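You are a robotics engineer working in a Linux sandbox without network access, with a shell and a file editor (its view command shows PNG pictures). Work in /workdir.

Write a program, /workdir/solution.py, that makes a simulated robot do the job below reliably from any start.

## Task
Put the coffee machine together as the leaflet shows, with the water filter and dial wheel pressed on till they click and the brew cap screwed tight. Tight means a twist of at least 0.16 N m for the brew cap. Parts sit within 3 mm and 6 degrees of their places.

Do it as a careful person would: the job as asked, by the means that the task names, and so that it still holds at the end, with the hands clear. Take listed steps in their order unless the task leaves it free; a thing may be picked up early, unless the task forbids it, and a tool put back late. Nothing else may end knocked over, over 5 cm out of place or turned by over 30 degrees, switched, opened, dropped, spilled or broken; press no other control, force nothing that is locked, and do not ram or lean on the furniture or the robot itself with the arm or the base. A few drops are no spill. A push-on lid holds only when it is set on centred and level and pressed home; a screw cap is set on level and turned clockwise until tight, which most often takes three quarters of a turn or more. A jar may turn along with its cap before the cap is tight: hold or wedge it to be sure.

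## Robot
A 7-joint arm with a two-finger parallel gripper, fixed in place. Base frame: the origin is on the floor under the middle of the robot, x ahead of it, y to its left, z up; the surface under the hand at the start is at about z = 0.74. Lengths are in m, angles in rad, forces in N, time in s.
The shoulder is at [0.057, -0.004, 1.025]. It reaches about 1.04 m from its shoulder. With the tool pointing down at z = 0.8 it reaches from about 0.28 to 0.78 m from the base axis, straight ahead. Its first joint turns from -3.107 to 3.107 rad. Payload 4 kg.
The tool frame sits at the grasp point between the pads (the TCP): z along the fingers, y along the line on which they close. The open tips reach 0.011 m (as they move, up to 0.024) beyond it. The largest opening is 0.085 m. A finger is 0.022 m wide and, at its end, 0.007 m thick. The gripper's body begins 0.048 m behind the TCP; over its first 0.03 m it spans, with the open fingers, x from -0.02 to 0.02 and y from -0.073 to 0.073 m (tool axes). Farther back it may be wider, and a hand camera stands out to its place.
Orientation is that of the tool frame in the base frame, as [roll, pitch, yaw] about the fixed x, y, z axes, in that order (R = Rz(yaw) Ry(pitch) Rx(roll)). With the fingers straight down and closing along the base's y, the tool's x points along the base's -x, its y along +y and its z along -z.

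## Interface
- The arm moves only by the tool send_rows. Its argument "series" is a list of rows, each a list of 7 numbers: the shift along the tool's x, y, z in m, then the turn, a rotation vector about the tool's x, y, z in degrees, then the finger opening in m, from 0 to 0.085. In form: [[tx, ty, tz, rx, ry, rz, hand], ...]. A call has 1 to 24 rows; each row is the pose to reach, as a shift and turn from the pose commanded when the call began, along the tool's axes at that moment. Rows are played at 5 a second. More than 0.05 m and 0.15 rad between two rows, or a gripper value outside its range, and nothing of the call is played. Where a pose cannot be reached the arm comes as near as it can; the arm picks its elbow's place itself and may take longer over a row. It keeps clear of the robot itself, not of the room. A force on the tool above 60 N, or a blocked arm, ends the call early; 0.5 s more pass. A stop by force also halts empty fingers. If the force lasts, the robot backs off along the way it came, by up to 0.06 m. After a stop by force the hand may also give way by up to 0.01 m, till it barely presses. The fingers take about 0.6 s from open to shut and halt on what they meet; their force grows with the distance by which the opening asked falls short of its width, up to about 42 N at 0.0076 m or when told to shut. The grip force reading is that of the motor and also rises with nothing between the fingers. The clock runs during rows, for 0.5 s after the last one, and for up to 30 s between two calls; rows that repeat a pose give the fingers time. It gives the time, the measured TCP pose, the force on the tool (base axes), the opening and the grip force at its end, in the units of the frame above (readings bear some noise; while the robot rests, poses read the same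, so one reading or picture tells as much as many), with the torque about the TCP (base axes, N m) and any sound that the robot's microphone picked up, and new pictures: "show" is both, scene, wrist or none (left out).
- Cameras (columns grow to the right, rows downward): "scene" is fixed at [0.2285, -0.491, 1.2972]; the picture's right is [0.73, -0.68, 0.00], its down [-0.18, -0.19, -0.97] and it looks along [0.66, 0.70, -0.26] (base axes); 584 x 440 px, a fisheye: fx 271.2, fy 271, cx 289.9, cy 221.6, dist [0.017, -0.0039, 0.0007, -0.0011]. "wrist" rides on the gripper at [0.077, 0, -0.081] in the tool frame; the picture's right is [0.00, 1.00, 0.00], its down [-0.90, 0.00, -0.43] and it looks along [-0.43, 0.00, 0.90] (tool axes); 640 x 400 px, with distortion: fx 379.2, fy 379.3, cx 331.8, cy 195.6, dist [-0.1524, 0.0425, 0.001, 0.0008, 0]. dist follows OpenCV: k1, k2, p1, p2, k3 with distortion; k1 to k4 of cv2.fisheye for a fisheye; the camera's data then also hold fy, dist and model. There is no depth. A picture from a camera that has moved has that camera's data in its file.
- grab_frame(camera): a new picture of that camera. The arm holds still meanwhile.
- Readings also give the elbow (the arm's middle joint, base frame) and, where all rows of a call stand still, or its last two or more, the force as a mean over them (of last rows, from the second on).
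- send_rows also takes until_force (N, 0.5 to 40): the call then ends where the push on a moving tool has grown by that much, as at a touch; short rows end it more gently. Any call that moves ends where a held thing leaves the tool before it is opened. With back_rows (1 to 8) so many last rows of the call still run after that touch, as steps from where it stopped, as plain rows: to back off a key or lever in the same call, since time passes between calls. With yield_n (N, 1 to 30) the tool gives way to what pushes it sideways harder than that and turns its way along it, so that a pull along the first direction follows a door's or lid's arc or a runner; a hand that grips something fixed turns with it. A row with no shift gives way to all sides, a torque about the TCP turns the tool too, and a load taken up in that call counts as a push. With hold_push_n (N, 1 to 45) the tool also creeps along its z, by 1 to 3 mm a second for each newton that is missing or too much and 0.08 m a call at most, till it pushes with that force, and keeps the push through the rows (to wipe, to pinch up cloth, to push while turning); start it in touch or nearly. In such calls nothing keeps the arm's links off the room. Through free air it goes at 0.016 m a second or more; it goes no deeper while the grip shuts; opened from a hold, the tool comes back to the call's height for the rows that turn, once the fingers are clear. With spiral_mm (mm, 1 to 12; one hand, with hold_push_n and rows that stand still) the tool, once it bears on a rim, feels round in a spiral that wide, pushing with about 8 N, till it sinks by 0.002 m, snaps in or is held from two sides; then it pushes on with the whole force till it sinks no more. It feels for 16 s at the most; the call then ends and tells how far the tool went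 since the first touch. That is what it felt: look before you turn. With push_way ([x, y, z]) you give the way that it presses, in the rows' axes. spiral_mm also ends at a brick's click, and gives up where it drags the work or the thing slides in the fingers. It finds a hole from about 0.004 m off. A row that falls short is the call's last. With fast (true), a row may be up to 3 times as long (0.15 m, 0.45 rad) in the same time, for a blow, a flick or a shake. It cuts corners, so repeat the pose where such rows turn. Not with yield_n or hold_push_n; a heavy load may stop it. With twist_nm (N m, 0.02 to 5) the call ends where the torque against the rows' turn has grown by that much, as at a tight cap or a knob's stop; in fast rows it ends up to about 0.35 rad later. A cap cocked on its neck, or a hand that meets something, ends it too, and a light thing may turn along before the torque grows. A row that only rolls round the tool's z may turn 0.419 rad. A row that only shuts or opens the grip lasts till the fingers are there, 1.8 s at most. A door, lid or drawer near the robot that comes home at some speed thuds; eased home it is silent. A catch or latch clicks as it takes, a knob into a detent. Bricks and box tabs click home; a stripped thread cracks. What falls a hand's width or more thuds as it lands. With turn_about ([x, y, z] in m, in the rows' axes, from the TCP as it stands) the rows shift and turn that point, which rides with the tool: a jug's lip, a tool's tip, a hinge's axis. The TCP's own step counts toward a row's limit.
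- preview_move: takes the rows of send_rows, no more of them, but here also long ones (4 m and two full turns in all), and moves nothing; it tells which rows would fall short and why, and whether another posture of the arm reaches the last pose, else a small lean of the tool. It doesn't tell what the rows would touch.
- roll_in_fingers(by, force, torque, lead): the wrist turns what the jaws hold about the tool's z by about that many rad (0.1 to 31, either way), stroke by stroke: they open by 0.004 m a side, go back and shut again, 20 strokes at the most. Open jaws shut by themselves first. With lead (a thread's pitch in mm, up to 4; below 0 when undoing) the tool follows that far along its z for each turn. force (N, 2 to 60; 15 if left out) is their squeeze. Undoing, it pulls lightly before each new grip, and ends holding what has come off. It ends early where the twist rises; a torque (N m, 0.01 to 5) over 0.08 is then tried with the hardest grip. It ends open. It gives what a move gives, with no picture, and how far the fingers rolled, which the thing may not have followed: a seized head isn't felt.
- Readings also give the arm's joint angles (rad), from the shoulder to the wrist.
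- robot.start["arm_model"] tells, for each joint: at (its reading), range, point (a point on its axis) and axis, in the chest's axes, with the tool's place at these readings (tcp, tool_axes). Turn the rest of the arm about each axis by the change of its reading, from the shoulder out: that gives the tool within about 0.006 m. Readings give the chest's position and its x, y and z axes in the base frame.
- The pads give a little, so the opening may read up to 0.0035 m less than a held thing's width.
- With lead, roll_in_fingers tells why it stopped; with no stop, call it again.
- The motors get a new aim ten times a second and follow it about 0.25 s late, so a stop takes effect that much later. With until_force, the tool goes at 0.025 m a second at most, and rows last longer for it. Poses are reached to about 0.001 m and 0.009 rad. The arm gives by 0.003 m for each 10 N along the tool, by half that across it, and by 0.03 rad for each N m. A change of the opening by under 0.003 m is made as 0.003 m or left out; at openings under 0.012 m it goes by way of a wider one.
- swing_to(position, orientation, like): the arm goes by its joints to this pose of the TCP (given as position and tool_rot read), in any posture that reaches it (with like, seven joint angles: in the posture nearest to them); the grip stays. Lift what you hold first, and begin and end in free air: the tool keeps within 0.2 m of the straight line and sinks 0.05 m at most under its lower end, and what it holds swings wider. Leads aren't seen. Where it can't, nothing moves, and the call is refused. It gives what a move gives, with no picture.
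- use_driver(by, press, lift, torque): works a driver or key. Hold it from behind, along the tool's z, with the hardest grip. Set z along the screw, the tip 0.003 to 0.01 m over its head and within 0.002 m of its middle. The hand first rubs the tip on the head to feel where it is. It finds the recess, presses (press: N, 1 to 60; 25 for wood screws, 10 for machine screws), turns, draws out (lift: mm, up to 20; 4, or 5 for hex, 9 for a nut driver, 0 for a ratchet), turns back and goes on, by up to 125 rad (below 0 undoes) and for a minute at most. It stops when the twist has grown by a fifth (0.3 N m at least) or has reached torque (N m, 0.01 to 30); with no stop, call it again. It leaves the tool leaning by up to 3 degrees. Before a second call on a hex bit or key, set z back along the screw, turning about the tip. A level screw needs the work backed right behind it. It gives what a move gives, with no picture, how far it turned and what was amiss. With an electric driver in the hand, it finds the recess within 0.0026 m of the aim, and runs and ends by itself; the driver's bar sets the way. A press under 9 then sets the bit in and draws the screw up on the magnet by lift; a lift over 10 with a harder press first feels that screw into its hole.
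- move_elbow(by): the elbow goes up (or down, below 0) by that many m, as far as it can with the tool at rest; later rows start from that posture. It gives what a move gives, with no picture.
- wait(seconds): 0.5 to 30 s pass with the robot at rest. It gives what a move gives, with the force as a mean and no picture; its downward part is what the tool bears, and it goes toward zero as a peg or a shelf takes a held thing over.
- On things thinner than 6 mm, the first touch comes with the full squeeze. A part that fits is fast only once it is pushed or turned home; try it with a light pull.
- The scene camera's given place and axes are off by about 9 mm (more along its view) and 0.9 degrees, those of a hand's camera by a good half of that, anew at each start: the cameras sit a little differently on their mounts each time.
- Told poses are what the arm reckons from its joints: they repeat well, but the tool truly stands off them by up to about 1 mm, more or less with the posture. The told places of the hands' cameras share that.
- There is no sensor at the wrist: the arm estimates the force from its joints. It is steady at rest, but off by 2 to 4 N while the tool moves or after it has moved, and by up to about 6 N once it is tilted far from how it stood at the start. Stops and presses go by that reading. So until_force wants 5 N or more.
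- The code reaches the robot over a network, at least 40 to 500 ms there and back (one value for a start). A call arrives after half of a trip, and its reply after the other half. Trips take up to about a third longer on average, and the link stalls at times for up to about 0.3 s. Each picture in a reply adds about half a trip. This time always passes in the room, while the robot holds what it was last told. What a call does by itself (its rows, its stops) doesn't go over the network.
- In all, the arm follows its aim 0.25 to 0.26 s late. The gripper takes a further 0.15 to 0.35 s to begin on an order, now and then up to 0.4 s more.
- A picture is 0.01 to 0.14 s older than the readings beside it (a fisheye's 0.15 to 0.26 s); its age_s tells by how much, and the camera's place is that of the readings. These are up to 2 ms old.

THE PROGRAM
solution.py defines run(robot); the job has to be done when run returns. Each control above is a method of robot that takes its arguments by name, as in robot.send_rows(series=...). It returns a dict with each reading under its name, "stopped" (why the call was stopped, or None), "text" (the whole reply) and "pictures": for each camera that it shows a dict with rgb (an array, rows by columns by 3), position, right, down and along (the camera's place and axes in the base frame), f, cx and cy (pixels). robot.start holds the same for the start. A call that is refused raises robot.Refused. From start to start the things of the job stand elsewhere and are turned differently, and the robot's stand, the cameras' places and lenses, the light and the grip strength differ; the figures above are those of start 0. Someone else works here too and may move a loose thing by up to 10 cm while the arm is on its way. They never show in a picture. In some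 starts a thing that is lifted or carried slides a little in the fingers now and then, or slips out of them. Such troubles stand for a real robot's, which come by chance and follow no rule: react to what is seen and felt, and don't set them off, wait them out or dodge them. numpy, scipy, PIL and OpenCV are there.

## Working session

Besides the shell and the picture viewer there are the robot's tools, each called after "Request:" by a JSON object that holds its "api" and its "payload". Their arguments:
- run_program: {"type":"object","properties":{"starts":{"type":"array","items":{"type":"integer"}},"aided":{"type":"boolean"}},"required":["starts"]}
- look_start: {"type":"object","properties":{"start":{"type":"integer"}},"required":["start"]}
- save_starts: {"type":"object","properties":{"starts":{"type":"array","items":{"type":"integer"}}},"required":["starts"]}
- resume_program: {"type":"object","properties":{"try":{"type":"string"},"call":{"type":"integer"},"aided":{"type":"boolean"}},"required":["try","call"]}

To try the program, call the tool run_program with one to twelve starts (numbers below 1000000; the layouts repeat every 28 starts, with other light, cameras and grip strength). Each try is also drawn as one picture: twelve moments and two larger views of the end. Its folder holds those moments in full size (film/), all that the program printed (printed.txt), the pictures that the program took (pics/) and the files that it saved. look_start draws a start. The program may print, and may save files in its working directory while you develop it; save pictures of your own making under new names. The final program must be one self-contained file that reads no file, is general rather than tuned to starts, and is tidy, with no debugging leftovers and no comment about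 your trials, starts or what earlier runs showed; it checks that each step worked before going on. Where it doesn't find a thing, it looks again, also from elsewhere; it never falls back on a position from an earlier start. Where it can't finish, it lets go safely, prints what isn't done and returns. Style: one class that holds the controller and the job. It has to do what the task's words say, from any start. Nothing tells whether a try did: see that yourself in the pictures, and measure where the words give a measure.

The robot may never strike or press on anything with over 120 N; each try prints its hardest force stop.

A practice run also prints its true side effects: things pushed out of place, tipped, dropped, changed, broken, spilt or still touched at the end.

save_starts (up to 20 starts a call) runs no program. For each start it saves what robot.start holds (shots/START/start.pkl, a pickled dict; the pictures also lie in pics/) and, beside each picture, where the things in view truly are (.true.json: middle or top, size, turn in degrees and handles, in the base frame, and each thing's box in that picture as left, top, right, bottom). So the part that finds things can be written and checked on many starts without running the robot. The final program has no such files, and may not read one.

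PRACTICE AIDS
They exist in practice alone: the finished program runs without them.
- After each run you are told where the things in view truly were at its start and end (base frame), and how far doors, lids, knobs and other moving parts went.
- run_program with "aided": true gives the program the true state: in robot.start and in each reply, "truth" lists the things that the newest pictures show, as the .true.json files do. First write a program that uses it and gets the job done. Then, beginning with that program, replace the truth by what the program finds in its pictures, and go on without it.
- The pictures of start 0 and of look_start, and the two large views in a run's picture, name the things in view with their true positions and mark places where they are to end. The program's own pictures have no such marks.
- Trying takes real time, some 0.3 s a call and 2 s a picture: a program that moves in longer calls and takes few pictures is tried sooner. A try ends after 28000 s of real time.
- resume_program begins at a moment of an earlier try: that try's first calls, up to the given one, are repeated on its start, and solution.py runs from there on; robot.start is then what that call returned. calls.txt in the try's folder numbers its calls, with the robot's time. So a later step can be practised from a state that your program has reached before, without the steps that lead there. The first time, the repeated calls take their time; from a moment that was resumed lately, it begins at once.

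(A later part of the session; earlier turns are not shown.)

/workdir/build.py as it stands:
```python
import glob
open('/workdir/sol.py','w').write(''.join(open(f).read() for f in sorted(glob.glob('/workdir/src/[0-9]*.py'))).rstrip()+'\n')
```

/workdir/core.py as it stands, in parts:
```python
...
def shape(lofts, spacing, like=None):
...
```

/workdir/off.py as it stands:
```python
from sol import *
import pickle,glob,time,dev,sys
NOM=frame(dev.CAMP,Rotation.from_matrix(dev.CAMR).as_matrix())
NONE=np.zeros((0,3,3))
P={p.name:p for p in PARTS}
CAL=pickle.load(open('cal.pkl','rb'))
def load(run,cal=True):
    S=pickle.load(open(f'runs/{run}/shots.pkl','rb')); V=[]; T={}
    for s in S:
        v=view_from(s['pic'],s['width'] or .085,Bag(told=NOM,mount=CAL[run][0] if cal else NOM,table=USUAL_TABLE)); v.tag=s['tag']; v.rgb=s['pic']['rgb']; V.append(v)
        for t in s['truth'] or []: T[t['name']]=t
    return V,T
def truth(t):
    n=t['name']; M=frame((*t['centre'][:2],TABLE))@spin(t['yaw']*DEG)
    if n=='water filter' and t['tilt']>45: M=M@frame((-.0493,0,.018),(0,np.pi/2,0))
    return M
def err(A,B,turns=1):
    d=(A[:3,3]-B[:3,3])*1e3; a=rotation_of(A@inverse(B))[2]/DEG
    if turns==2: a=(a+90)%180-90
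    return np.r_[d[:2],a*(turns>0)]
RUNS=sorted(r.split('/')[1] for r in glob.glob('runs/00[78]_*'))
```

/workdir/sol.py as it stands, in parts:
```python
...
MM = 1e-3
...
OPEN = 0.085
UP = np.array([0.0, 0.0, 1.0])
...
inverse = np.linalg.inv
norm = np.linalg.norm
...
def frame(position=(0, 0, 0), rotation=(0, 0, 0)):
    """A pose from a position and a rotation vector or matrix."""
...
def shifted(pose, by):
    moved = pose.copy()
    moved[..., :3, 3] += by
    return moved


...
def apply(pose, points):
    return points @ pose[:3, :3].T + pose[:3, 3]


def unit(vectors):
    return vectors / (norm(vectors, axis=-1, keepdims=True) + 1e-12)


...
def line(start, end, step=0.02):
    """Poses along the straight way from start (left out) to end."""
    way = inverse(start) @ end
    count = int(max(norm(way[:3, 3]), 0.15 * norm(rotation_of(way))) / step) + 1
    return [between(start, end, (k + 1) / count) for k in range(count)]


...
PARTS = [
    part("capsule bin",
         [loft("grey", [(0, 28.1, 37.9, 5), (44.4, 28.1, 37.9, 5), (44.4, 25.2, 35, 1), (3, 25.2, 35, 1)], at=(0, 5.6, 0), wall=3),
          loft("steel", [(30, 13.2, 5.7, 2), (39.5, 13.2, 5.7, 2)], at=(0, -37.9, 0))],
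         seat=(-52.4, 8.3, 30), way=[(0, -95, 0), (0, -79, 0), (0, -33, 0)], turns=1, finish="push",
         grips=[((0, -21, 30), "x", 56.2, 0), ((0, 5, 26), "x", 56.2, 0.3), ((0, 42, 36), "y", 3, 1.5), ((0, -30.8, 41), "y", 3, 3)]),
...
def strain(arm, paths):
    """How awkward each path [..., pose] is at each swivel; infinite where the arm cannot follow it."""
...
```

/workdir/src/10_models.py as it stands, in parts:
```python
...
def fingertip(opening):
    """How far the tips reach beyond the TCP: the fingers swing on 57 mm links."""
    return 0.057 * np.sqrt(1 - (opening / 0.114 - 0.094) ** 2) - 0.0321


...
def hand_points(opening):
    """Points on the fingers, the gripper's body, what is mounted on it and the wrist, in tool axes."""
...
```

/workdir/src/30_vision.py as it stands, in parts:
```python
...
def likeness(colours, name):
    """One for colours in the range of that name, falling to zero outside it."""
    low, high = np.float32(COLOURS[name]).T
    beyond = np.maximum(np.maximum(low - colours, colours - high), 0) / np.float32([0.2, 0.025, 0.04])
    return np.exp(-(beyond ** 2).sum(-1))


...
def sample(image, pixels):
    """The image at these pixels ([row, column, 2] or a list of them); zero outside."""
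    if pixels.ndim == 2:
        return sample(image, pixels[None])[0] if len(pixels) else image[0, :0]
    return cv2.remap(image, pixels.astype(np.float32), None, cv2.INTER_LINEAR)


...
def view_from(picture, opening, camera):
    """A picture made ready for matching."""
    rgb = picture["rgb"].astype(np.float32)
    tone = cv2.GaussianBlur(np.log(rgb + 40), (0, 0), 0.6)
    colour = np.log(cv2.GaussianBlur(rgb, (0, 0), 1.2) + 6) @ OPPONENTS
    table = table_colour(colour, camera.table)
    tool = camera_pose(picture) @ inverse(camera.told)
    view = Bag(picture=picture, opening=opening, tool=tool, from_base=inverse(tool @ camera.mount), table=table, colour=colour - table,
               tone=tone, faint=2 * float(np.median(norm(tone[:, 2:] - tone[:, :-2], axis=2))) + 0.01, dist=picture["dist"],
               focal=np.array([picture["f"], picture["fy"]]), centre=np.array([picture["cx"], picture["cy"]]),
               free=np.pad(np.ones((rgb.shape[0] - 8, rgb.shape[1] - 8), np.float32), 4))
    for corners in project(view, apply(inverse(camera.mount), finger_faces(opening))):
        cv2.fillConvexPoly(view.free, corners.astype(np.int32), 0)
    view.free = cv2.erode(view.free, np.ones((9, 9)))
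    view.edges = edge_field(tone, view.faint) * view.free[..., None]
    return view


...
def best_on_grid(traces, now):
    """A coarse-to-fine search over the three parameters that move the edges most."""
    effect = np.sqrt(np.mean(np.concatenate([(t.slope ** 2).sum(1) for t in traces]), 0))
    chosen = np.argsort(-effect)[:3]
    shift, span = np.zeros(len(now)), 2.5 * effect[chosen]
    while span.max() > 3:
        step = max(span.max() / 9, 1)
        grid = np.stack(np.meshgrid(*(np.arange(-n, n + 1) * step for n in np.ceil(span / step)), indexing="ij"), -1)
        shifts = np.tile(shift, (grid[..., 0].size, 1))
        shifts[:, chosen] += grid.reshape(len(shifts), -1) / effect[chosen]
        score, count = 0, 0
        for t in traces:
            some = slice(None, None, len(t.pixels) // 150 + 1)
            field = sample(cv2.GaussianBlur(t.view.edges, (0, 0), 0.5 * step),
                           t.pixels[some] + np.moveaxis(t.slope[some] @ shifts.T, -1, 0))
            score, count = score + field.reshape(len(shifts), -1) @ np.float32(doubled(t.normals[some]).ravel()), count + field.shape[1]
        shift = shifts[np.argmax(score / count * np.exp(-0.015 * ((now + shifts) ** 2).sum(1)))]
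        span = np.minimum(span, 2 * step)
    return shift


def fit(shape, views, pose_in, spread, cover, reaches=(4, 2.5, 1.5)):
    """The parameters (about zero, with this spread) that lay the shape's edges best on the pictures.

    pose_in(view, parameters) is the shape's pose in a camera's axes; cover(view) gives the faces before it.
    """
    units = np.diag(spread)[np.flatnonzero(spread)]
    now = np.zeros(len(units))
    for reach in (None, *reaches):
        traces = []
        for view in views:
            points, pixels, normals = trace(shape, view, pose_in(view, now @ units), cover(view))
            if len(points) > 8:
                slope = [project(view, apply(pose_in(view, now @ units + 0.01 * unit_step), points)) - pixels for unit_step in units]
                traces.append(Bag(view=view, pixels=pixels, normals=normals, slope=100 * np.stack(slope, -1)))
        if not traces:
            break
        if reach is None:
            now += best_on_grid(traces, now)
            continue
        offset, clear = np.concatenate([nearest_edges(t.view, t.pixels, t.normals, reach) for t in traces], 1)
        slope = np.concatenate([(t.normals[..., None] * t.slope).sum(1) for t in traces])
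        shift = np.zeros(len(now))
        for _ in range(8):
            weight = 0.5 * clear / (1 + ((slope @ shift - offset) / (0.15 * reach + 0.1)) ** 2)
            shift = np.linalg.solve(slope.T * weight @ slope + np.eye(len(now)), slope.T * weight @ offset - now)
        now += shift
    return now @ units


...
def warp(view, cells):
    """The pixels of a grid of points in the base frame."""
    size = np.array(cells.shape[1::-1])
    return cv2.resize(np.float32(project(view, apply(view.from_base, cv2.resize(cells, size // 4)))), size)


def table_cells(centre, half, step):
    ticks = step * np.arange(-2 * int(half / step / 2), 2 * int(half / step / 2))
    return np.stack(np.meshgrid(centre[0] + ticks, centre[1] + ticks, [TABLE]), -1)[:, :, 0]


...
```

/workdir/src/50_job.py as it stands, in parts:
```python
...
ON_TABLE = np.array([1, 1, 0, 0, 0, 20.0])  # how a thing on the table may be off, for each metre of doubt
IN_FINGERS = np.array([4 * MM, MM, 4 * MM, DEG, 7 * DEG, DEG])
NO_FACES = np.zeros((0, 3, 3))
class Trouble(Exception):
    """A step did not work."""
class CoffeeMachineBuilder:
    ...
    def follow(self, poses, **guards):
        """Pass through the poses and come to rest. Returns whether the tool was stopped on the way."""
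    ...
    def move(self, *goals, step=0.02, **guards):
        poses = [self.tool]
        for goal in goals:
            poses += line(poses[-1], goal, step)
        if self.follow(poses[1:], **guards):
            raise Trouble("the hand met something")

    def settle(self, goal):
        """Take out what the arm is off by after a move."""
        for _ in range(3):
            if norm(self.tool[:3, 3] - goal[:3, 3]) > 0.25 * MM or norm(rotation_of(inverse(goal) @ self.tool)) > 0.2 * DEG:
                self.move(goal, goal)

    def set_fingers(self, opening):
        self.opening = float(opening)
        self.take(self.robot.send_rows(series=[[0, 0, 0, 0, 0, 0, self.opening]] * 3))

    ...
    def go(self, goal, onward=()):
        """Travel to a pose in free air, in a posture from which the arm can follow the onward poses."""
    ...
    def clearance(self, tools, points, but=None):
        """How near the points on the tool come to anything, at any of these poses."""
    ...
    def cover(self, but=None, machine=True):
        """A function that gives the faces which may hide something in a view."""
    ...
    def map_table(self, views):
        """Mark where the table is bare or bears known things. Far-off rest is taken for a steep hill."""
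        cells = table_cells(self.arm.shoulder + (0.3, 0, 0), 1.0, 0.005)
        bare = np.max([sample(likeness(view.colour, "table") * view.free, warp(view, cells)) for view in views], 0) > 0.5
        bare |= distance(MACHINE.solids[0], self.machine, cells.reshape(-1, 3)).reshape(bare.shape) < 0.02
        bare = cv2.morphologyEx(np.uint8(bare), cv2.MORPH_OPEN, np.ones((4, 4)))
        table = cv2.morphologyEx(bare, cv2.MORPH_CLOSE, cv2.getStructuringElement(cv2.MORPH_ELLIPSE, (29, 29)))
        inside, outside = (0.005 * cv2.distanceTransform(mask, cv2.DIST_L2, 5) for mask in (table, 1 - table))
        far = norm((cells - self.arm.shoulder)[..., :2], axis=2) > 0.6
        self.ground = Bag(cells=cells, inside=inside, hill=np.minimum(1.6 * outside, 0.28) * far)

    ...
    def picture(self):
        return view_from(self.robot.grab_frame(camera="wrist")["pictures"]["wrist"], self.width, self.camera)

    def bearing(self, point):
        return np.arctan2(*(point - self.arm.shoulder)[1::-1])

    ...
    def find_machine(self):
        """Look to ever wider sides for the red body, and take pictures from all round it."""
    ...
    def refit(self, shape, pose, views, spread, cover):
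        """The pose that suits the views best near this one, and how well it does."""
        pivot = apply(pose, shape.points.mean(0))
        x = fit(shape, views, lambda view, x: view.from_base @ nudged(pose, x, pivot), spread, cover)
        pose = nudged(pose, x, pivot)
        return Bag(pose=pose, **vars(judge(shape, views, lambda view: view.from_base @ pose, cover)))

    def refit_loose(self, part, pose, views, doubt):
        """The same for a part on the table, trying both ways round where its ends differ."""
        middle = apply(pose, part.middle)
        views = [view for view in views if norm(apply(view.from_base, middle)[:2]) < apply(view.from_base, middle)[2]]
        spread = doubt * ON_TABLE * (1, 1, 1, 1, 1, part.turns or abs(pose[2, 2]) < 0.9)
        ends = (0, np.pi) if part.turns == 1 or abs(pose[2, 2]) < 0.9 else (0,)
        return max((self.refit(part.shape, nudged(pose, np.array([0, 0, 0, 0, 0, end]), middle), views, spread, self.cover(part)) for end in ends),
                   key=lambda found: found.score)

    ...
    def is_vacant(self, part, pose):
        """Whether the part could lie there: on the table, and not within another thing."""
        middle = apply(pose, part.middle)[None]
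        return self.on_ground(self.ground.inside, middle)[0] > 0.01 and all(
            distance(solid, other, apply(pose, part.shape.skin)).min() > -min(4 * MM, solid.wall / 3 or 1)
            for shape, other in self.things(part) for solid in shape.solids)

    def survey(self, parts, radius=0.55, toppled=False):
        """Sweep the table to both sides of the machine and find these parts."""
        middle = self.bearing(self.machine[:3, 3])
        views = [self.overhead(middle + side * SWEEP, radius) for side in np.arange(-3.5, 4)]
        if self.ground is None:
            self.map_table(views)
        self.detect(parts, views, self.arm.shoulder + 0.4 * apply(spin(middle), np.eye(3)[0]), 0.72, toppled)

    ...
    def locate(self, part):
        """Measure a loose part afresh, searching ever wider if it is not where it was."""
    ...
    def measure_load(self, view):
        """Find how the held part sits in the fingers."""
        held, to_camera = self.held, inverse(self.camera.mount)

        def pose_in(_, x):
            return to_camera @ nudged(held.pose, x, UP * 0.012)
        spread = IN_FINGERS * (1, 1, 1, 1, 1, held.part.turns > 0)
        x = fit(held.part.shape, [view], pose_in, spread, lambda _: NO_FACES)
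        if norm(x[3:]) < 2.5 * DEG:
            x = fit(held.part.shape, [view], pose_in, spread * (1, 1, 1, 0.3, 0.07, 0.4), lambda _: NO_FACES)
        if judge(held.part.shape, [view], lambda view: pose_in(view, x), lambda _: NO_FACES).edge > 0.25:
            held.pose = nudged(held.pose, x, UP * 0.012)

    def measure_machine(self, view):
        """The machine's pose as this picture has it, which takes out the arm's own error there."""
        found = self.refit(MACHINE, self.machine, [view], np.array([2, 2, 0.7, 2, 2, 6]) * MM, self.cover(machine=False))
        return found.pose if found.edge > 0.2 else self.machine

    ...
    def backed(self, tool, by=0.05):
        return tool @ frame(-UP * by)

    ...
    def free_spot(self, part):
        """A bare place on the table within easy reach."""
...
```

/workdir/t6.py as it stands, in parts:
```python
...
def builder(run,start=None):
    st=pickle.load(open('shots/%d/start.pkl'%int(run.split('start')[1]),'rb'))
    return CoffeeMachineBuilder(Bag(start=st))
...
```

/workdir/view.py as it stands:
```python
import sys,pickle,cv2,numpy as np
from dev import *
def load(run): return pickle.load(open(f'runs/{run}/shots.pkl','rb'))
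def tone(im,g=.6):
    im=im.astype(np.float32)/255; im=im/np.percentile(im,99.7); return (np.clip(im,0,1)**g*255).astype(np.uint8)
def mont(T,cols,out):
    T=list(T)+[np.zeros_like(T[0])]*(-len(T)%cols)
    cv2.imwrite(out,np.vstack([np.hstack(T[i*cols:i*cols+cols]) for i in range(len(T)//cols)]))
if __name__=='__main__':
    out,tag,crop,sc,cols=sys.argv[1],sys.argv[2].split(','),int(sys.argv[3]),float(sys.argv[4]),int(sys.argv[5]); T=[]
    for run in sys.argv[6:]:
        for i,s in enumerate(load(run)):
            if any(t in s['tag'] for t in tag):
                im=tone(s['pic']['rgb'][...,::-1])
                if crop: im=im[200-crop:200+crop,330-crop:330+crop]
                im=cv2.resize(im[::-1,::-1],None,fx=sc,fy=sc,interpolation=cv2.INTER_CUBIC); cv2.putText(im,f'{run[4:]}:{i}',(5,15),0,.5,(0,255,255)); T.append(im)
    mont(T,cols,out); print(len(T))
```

View /workdir/a.png

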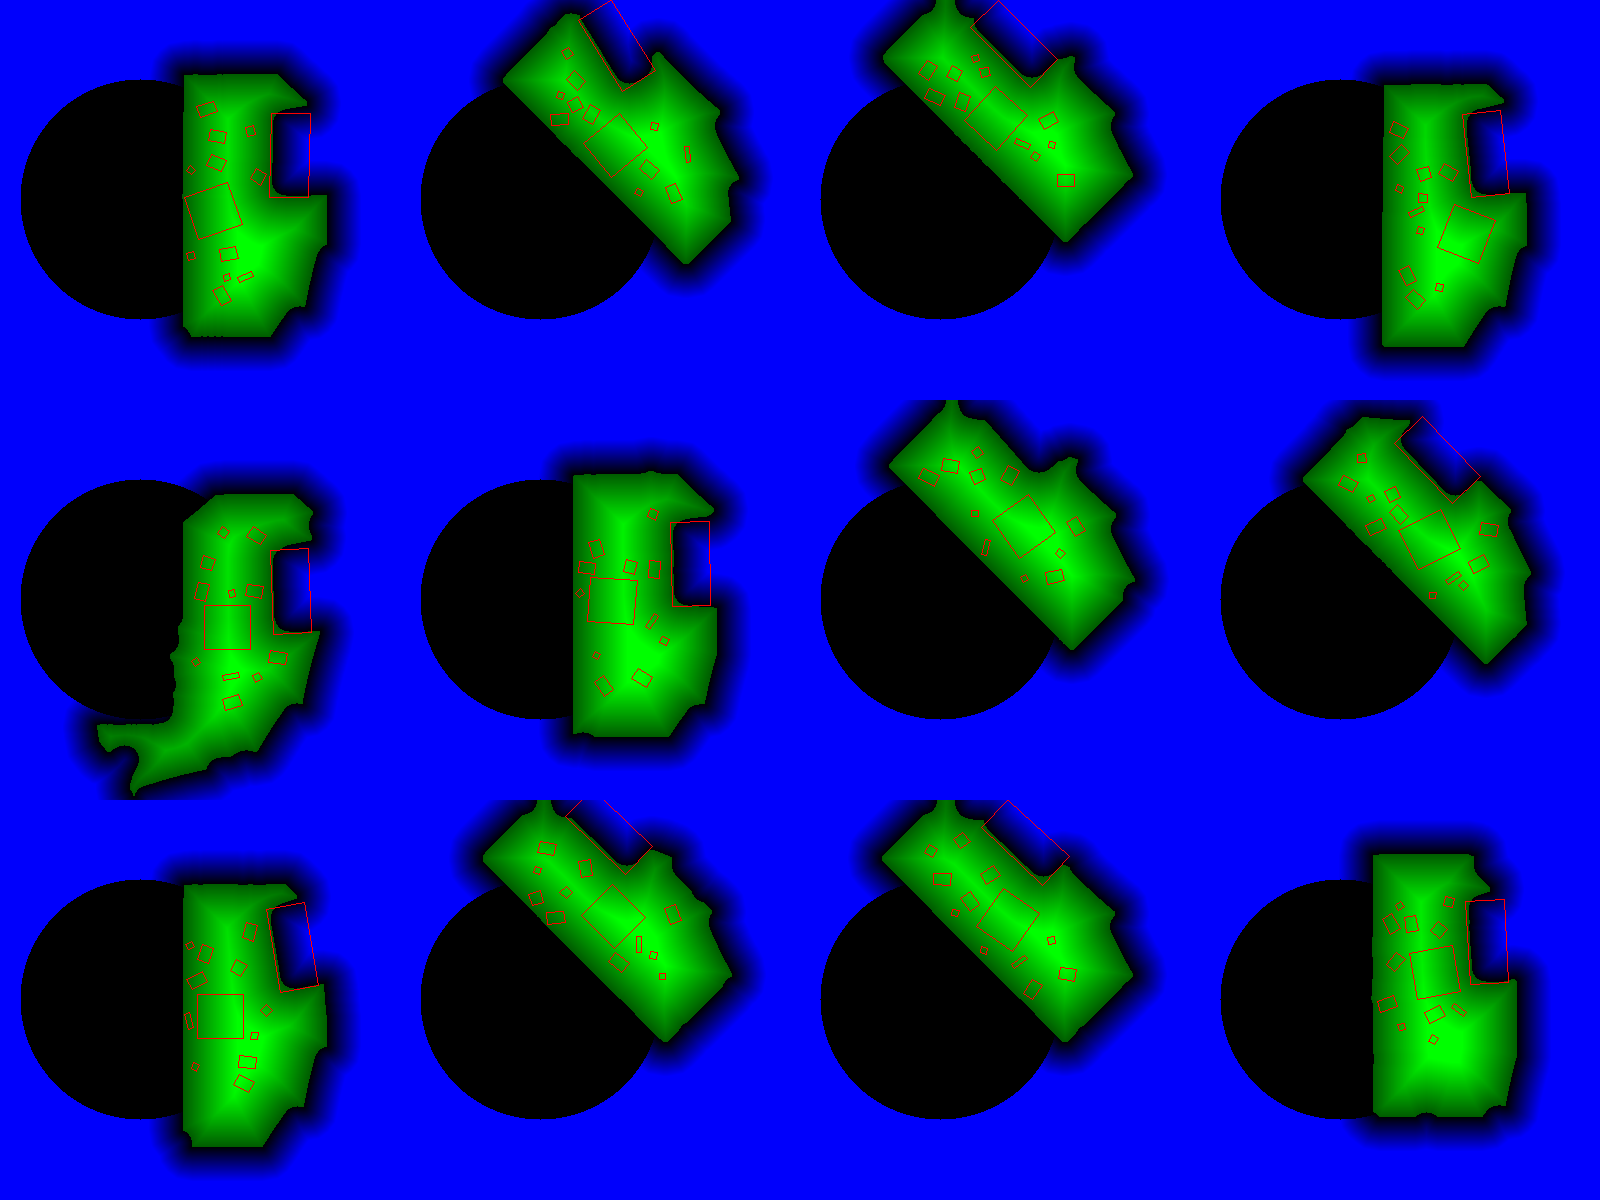

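```bash
cd /workdir && python3 - <<'EOF'
s=open('/workdir/src/30_vision.py').read()
s=s.replace("table=table, colour=colour - table,\n               tone=tone,","table=table,\n               colour=colour - np.float32([table[0], *camera.table[1:]]), tone=tone,\n              ")
s=s.replace("effect = np.sqrt(np.mean(np.concatenate([(t.slope ** 2).sum(1) for t in traces]), 0))","effect = np.sqrt(2 * np.mean(np.concatenate([t.across for t in traces]) ** 2, 0)) + 1e-3")
s=s.replace('''                traces.append(Bag(view=view, pixels=pixels, normals=normals, slope=100 * np.stack(slope, -1)))''','''                slope = 100 * np.stack(slope, -1)
                traces.append(Bag(view=view, pixels=pixels, normals=normals, slope=slope, across=(normals[..., None] * slope).sum(1)))''')
s=s.replace("slope = np.concatenate([(t.normals[..., None] * t.slope).sum(1) for t in traces])","slope = np.concatenate([t.across for t in traces])")
s=s.replace("(np.arange(-n, n + 1) * step for n in np.ceil(span / step))","(np.arange(-n, n + 1) * step for n in np.round(span / step))")
open('/workdir/src/30_vision.py','w').write(s)
s=open('/workdir/src/50_job.py').read()
s=s.replace("        spread = doubt * ON_TABLE * (1, 1, 1, 1, 1, part.turns or abs(pose[2, 2]) < 0.9)\n","").replace("middle), views, spread, self.cover(part))","middle), views, doubt * ON_TABLE, self.cover(part))")
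s=s.replace("        spread = IN_FINGERS * (1, 1, 1, 1, 1, held.part.turns > 0)\n","").replace("pose_in, spread, lambda _: NO_FACES)","pose_in, IN_FINGERS, lambda _: NO_FACES)").replace("pose_in, spread * (1,","pose_in, IN_FINGERS * (1,")
s=s.replace('''        bare = np.max([sample(likeness(view.colour, "table") * view.free, warp(view, cells)) for view in views], 0) > 0.5
''','''        bare = sum(sample((likeness(view.colour, "table") - 0.4) * view.free, warp(view, cells)) for view in views) > 0.1
''').replace("middle)[0] > 0.01 and all(","middle)[0] > 0.004 and all(")
open('/workdir/src/50_job.py','w').write(s)
EOF
cat > src/60_handle.py <<'EOF'
    # ------------------------------------------------------------ handling

    def pick(self, part, plan):
        grasp, pose = plan.grasp, plan.source.pose
        self.set_fingers(grasp.wide)
        self.go(self.backed(pose @ grasp.pose), [pose @ grasp.pose])
        found = self.refit(part.shape, pose, [self.picture()], 3 * MM * ON_TABLE, self.cover(part))
        if found.score < 0.25:
            raise Trouble("it is no longer where it was")
        self.places[part.name], tool = found.pose, found.pose @ grasp.pose
        self.move(self.backed(tool, 0.04))
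        self.move(tool, step=0.005, until_force=9)
        self.settle(tool)
        self.set_fingers(0)
        if not max(grasp.width - 5 * MM, 0.2 * grasp.width) < self.width < grasp.width + 3 * MM:
            self.let_go(grasp.wide)
            raise Trouble("the fingers missed it")
        self.held = Bag(part=part, width=self.width, pose=inverse(grasp.pose))
        self.move(shifted(tool, UP * 0.03), step=0.01)

    def let_go(self, opening=None):
        """Open the fingers and draw them back."""
        if self.held:
            self.places[self.held.part.name] = self.tool @ self.held.pose
        self.held = None
        self.set_fingers(opening or min(OPEN, self.width + 0.009))
        self.move(self.backed(self.tool), step=0.01)

    def bring(self, pose, way, on_machine):
        """Carry the load to the start of its way and measure it. Returns the tool's poses along the way."""
        tools = [shifted(pose, offset) @ inverse(self.held.pose) for offset in way]
        self.go(tools[0], tools[1:])
        for _ in range(3):
            view = self.picture()
            self.measure_load(view)
            seen = self.measure_machine(view) @ inverse(self.machine) @ pose if on_machine else pose
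            tools = [shifted(seen, offset) @ inverse(self.held.pose) for offset in way]
            if self.clearance(tools, hand_points(round(self.width + MM, 3))) < -1.5 * MM or strain(self.arm, np.array(tools)).min() == np.inf:
                raise Trouble("it sits askew in the fingers")
            if norm((inverse(self.tool) @ tools[0] - np.eye(4))[:3] * (0.05, 0.05, 0.05, 1)) < 4 * MM:
                break
            self.move(tools[0])
        return tools

    def advance(self, goal, way, force):
        """Push on toward the goal and a little beyond. Returns how far short of it the tool ends."""
        self.follow(line(self.tool, shifted(goal, way * MM), 0.002), until_force=force)
        return (goal - self.tool)[:3, 3] @ way

    def press(self, way, force, **more):
        """Bear along this way with that force for a moment."""
        self.follow([self.tool] * 7, hold_push_n=force, push_way=(way @ self.tool[:3, :3]).tolist(), **more)

    def set_aside(self, target):
        tools = self.bring(target.pose, target.way, on_machine=False)
        self.move(shifted(tools[-1], UP * 0.005), step=0.005, until_force=7)
        self.advance(tools[-1], -UP, 6)
        self.let_go()

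    def insert(self, part, target):
        """Bring the held part to its seat and do there what the part needs."""
        way = unit(target.way[-1] - target.way[-2])
        for attempt in range(3):
            tools = self.bring(target.pose, target.way, on_machine=True)
            self.move(*tools[1:-1], step=0.005, until_force=9)
            self.settle(tools[-2])
            short = self.advance(tools[-1], way, 10)
            if part.finish == "click":
                home = self.click_home(way)
            elif part.finish == "screw":
                home = self.screw()
            else:
                if short > 2 * MM:
                    self.press(way, 9, spiral_mm=4)
                    short = (tools[-1] - self.tool)[:3, 3] @ way
                home = short < 2 * MM
            if home:
                break
            self.move(*tools[-2::-1], step=0.005)
        else:
            raise Trouble("it would not go in")
        seated = shifted(self.tool @ self.held.pose, -target.way[-1])
        self.let_go()
        if part.finish == "push":
            self.push_home(seated, way)

    def click_home(self, way):
        before = self.clicks
        for force in (14, 22, 30, 38):
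            self.press(way, force)
            if self.clicks > before:
                return True
        return False

    def push_home(self, pose, way):
        """Push the bin the rest of its way with shut fingers on its handle."""
        tool = frame(rotation=self.tool[:3, :3])
        tip = tool[:3, 2] * fingertip(0)
        touch = shifted(tool, apply(pose, np.array([0, -43.6, 30]) * MM) - tip - way * 0.011 * abs(tool[2, 2]))
        ready = shifted(touch, -way * 0.048)
        self.move(self.backed(ready))
        self.set_fingers(0)
        self.move(ready)
        self.move(shifted(touch, -way * 0.004), step=0.004, until_force=12)
        self.advance(touch, way, 8)
        self.move(shifted(touch, -way * 0.02))
        self.move(self.backed(self.tool))

    def screw(self):
        return True

    def check(self, part, views):
        """Where the part is seen at its seat, and whether it is home."""
        machine = self.measure_machine(views[0])
        found = self.refit(part.shape, machine @ part.seat, views, np.array([1.5, 1.5, 2.5, 30, 30, 30]) * MM, self.cover(part))
        off = inverse(machine @ part.seat) @ found.pose
        found.off = off
        found.home = True
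        return found

    def fit_part(self, part):
        for _ in range(4):
            self.set_fingers(OPEN)
            self.locate(part)
            plan = self.plan(part)
            self.pick(part, plan)
            if plan.direct:
                self.insert(part, plan.target)
                if self.check(part, [self.picture()]).home:
                    self.seated.append(part)
                    return
            else:
                self.set_aside(plan.target)

    def build(self):
        self.find_machine()
        self.survey(PARTS)
        for part in PARTS:
            self.fit_part(part)


def run(robot):
    CoffeeMachineBuilder(robot).build()
EOF
python3 build.py
cat > t7.py <<'EOF'
from t6 import *
import json
def layout(s):
    th={}
    for c in ('scene','wrist'):
        for t in json.load(open(f'shots/{s}/pics/000_{c}.true.json'))['things']: th[t['name']]=t
    return th
def describe(B,p,pl):
    g=pl.grasp; z=g.pose[:3,2]; lean=np.degrees(np.arctan2(-g.pose[2,0],-z[2]))
    return '%-7s w%.0f l%.0f at%s g%.1f s%.1f t%.1f%s'%(p.name.split()[1],g.width*1e3,lean,np.round(apply(g.pose,UP*fingertip(g.width))*1e3).astype(int),g.cost,pl.source.cost,pl.target.cost,'' if pl.direct else ' STAGE')
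if __name__=='__main__':
  for s in range(int(sys.argv[1]),28,2):
    T=layout(s); B=builder('start%d'%s); B.machine=truth(T['coffee machine'])
    cells=table_cells(B.arm.shoulder+(.3,0,0),1,.005); a=B.bearing(B.machine[:3,3]); a=0 if a<.45 else np.pi/4
    d=cells@np.array([np.cos(a),np.sin(a),0]); e=cells@np.array([-np.sin(a),np.cos(a),0])
    B.ground=Bag(cells=cells,inside=np.float32(np.minimum(np.minimum(d-.28,.75-d),.55-abs(e))),hill=np.zeros(cells.shape[:2],np.float32))
    B.places={p.name:truth(T[p.name]) for p in PARTS if p.name in T}; t0=time.time(); o=[]
    for p in PARTS:
        if p.name not in B.places: B.places[p.name]=np.eye(4); B.places[p.name]=frame(B.free_spot(p))
        for k in range(3):
            try: pl=B.plan(p)
            except Trouble as ex: o.append('%s FAIL'%p.name); break
            if pl.cost>float(sys.argv[2]) or (not pl.direct and p.name!='water filter'): o.append(describe(B,p,pl))
            if pl.direct: break
            B.places[p.name]=pl.target.pose
        B.seated.append(p)
    print(s,'%.0fs'%(time.time()-t0),' | '.join(o),flush=True)
EOF
export OMP_NUM_THREADS=1 OPENBLAS_NUM_THREADS=1; timeout 30 python3 t7.py 0 0 | head -1 | tr '|' '\n';  (timeout 500 python3 t7.py 0 3.5 > o0.txt &) ; timeout 500 python3 t7.py 1 3.5 > o1.txt; sleep 15; cat o0.txt o1.txt | sort -n
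```

```text
0 45s filter  w36 l-45 at[ 0  3 33] g0.4 s1.6 t1.2 STAGE
1 37s water filter FAIL
2 47s filter  w36 l-45 at[ 0  3 33] g0.4 s1.6 t1.2 STAGE
3 43s filter  w36 l-45 at[ 0  3 33] g0.4 s1.7 t1.2 STAGE
4 47s grid    w80 l-10 at[ 0  0 12] g2.4 s0.4 t0.3 STAGE | filter  w36 l-45 at[ 0  3 33] g0.4 s1.6 t1.2 STAGE
5 47s filter  w14 l60 at[ 0 -3 88] g0.4 s0.8 t2.1 STAGE
6 47s filter  w36 l-60 at[ 0  0 36] g0.9 s1.2 t2.1 STAGE
7 36s filter  w36 l-45 at[ 0  3 33] g0.4 s1.6 t1.2 STAGE
8 43s filter  w14 l45 at[ 0 -3 87] g0.4 s1.6 t1.2 STAGE
9 51s filter  w14 l45 at[ 0 -3 87] g0.4 s1.6 t1.2 STAGE
10 38s filter  w36 l-45 at[ 0  3 33] g0.4 s1.6 t1.2 STAGE
11 37s water filter FAIL
12 35s water filter FAIL
13 42s filter  w36 l45 at[ 0 -3 33] g0.4 s1.6 t1.2 STAGE | spout   w78 l-20 at[ 0  0 25] g2.4 s0.2 t1.1
14 66s filter  w14 l45 at[ 0 -3 87] g0.4 s1.6 t1.2 STAGE
15 44s filter  w14 l45 at[ 0 -3 87] g0.4 s1.6 t1.2 STAGE
16 50s filter  w14 l45 at[ 0 -3 87] g0.4 s1.6 t1.2 STAGE
17 49s filter  w36 l45 at[ 0 -6 30] g0.1 s2.2 t1.2 STAGE
18 39s filter  w36 l-60 at[ 0  0 36] g0.9 s1.6 t2.1 STAGE | coffee capsule FAIL | spout   w78 l-10 at[ 0  0 25] g2.4 s0.4 t0.8
19 48s filter  w36 l-45 at[ 0  3 33] g0.4 s1.6 t1.2 STAGE
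21 47s bin     w56 l30 at[  0 -17  23] g0.1 s1.0 t0.6 STAGE | filter  w36 l-60 at[ 0  3 34] g0.4 s0.9 t2.1 STAGE | spout   w78 l20 at[ 0  0 25] g2.4 s0.4 t1.1
```

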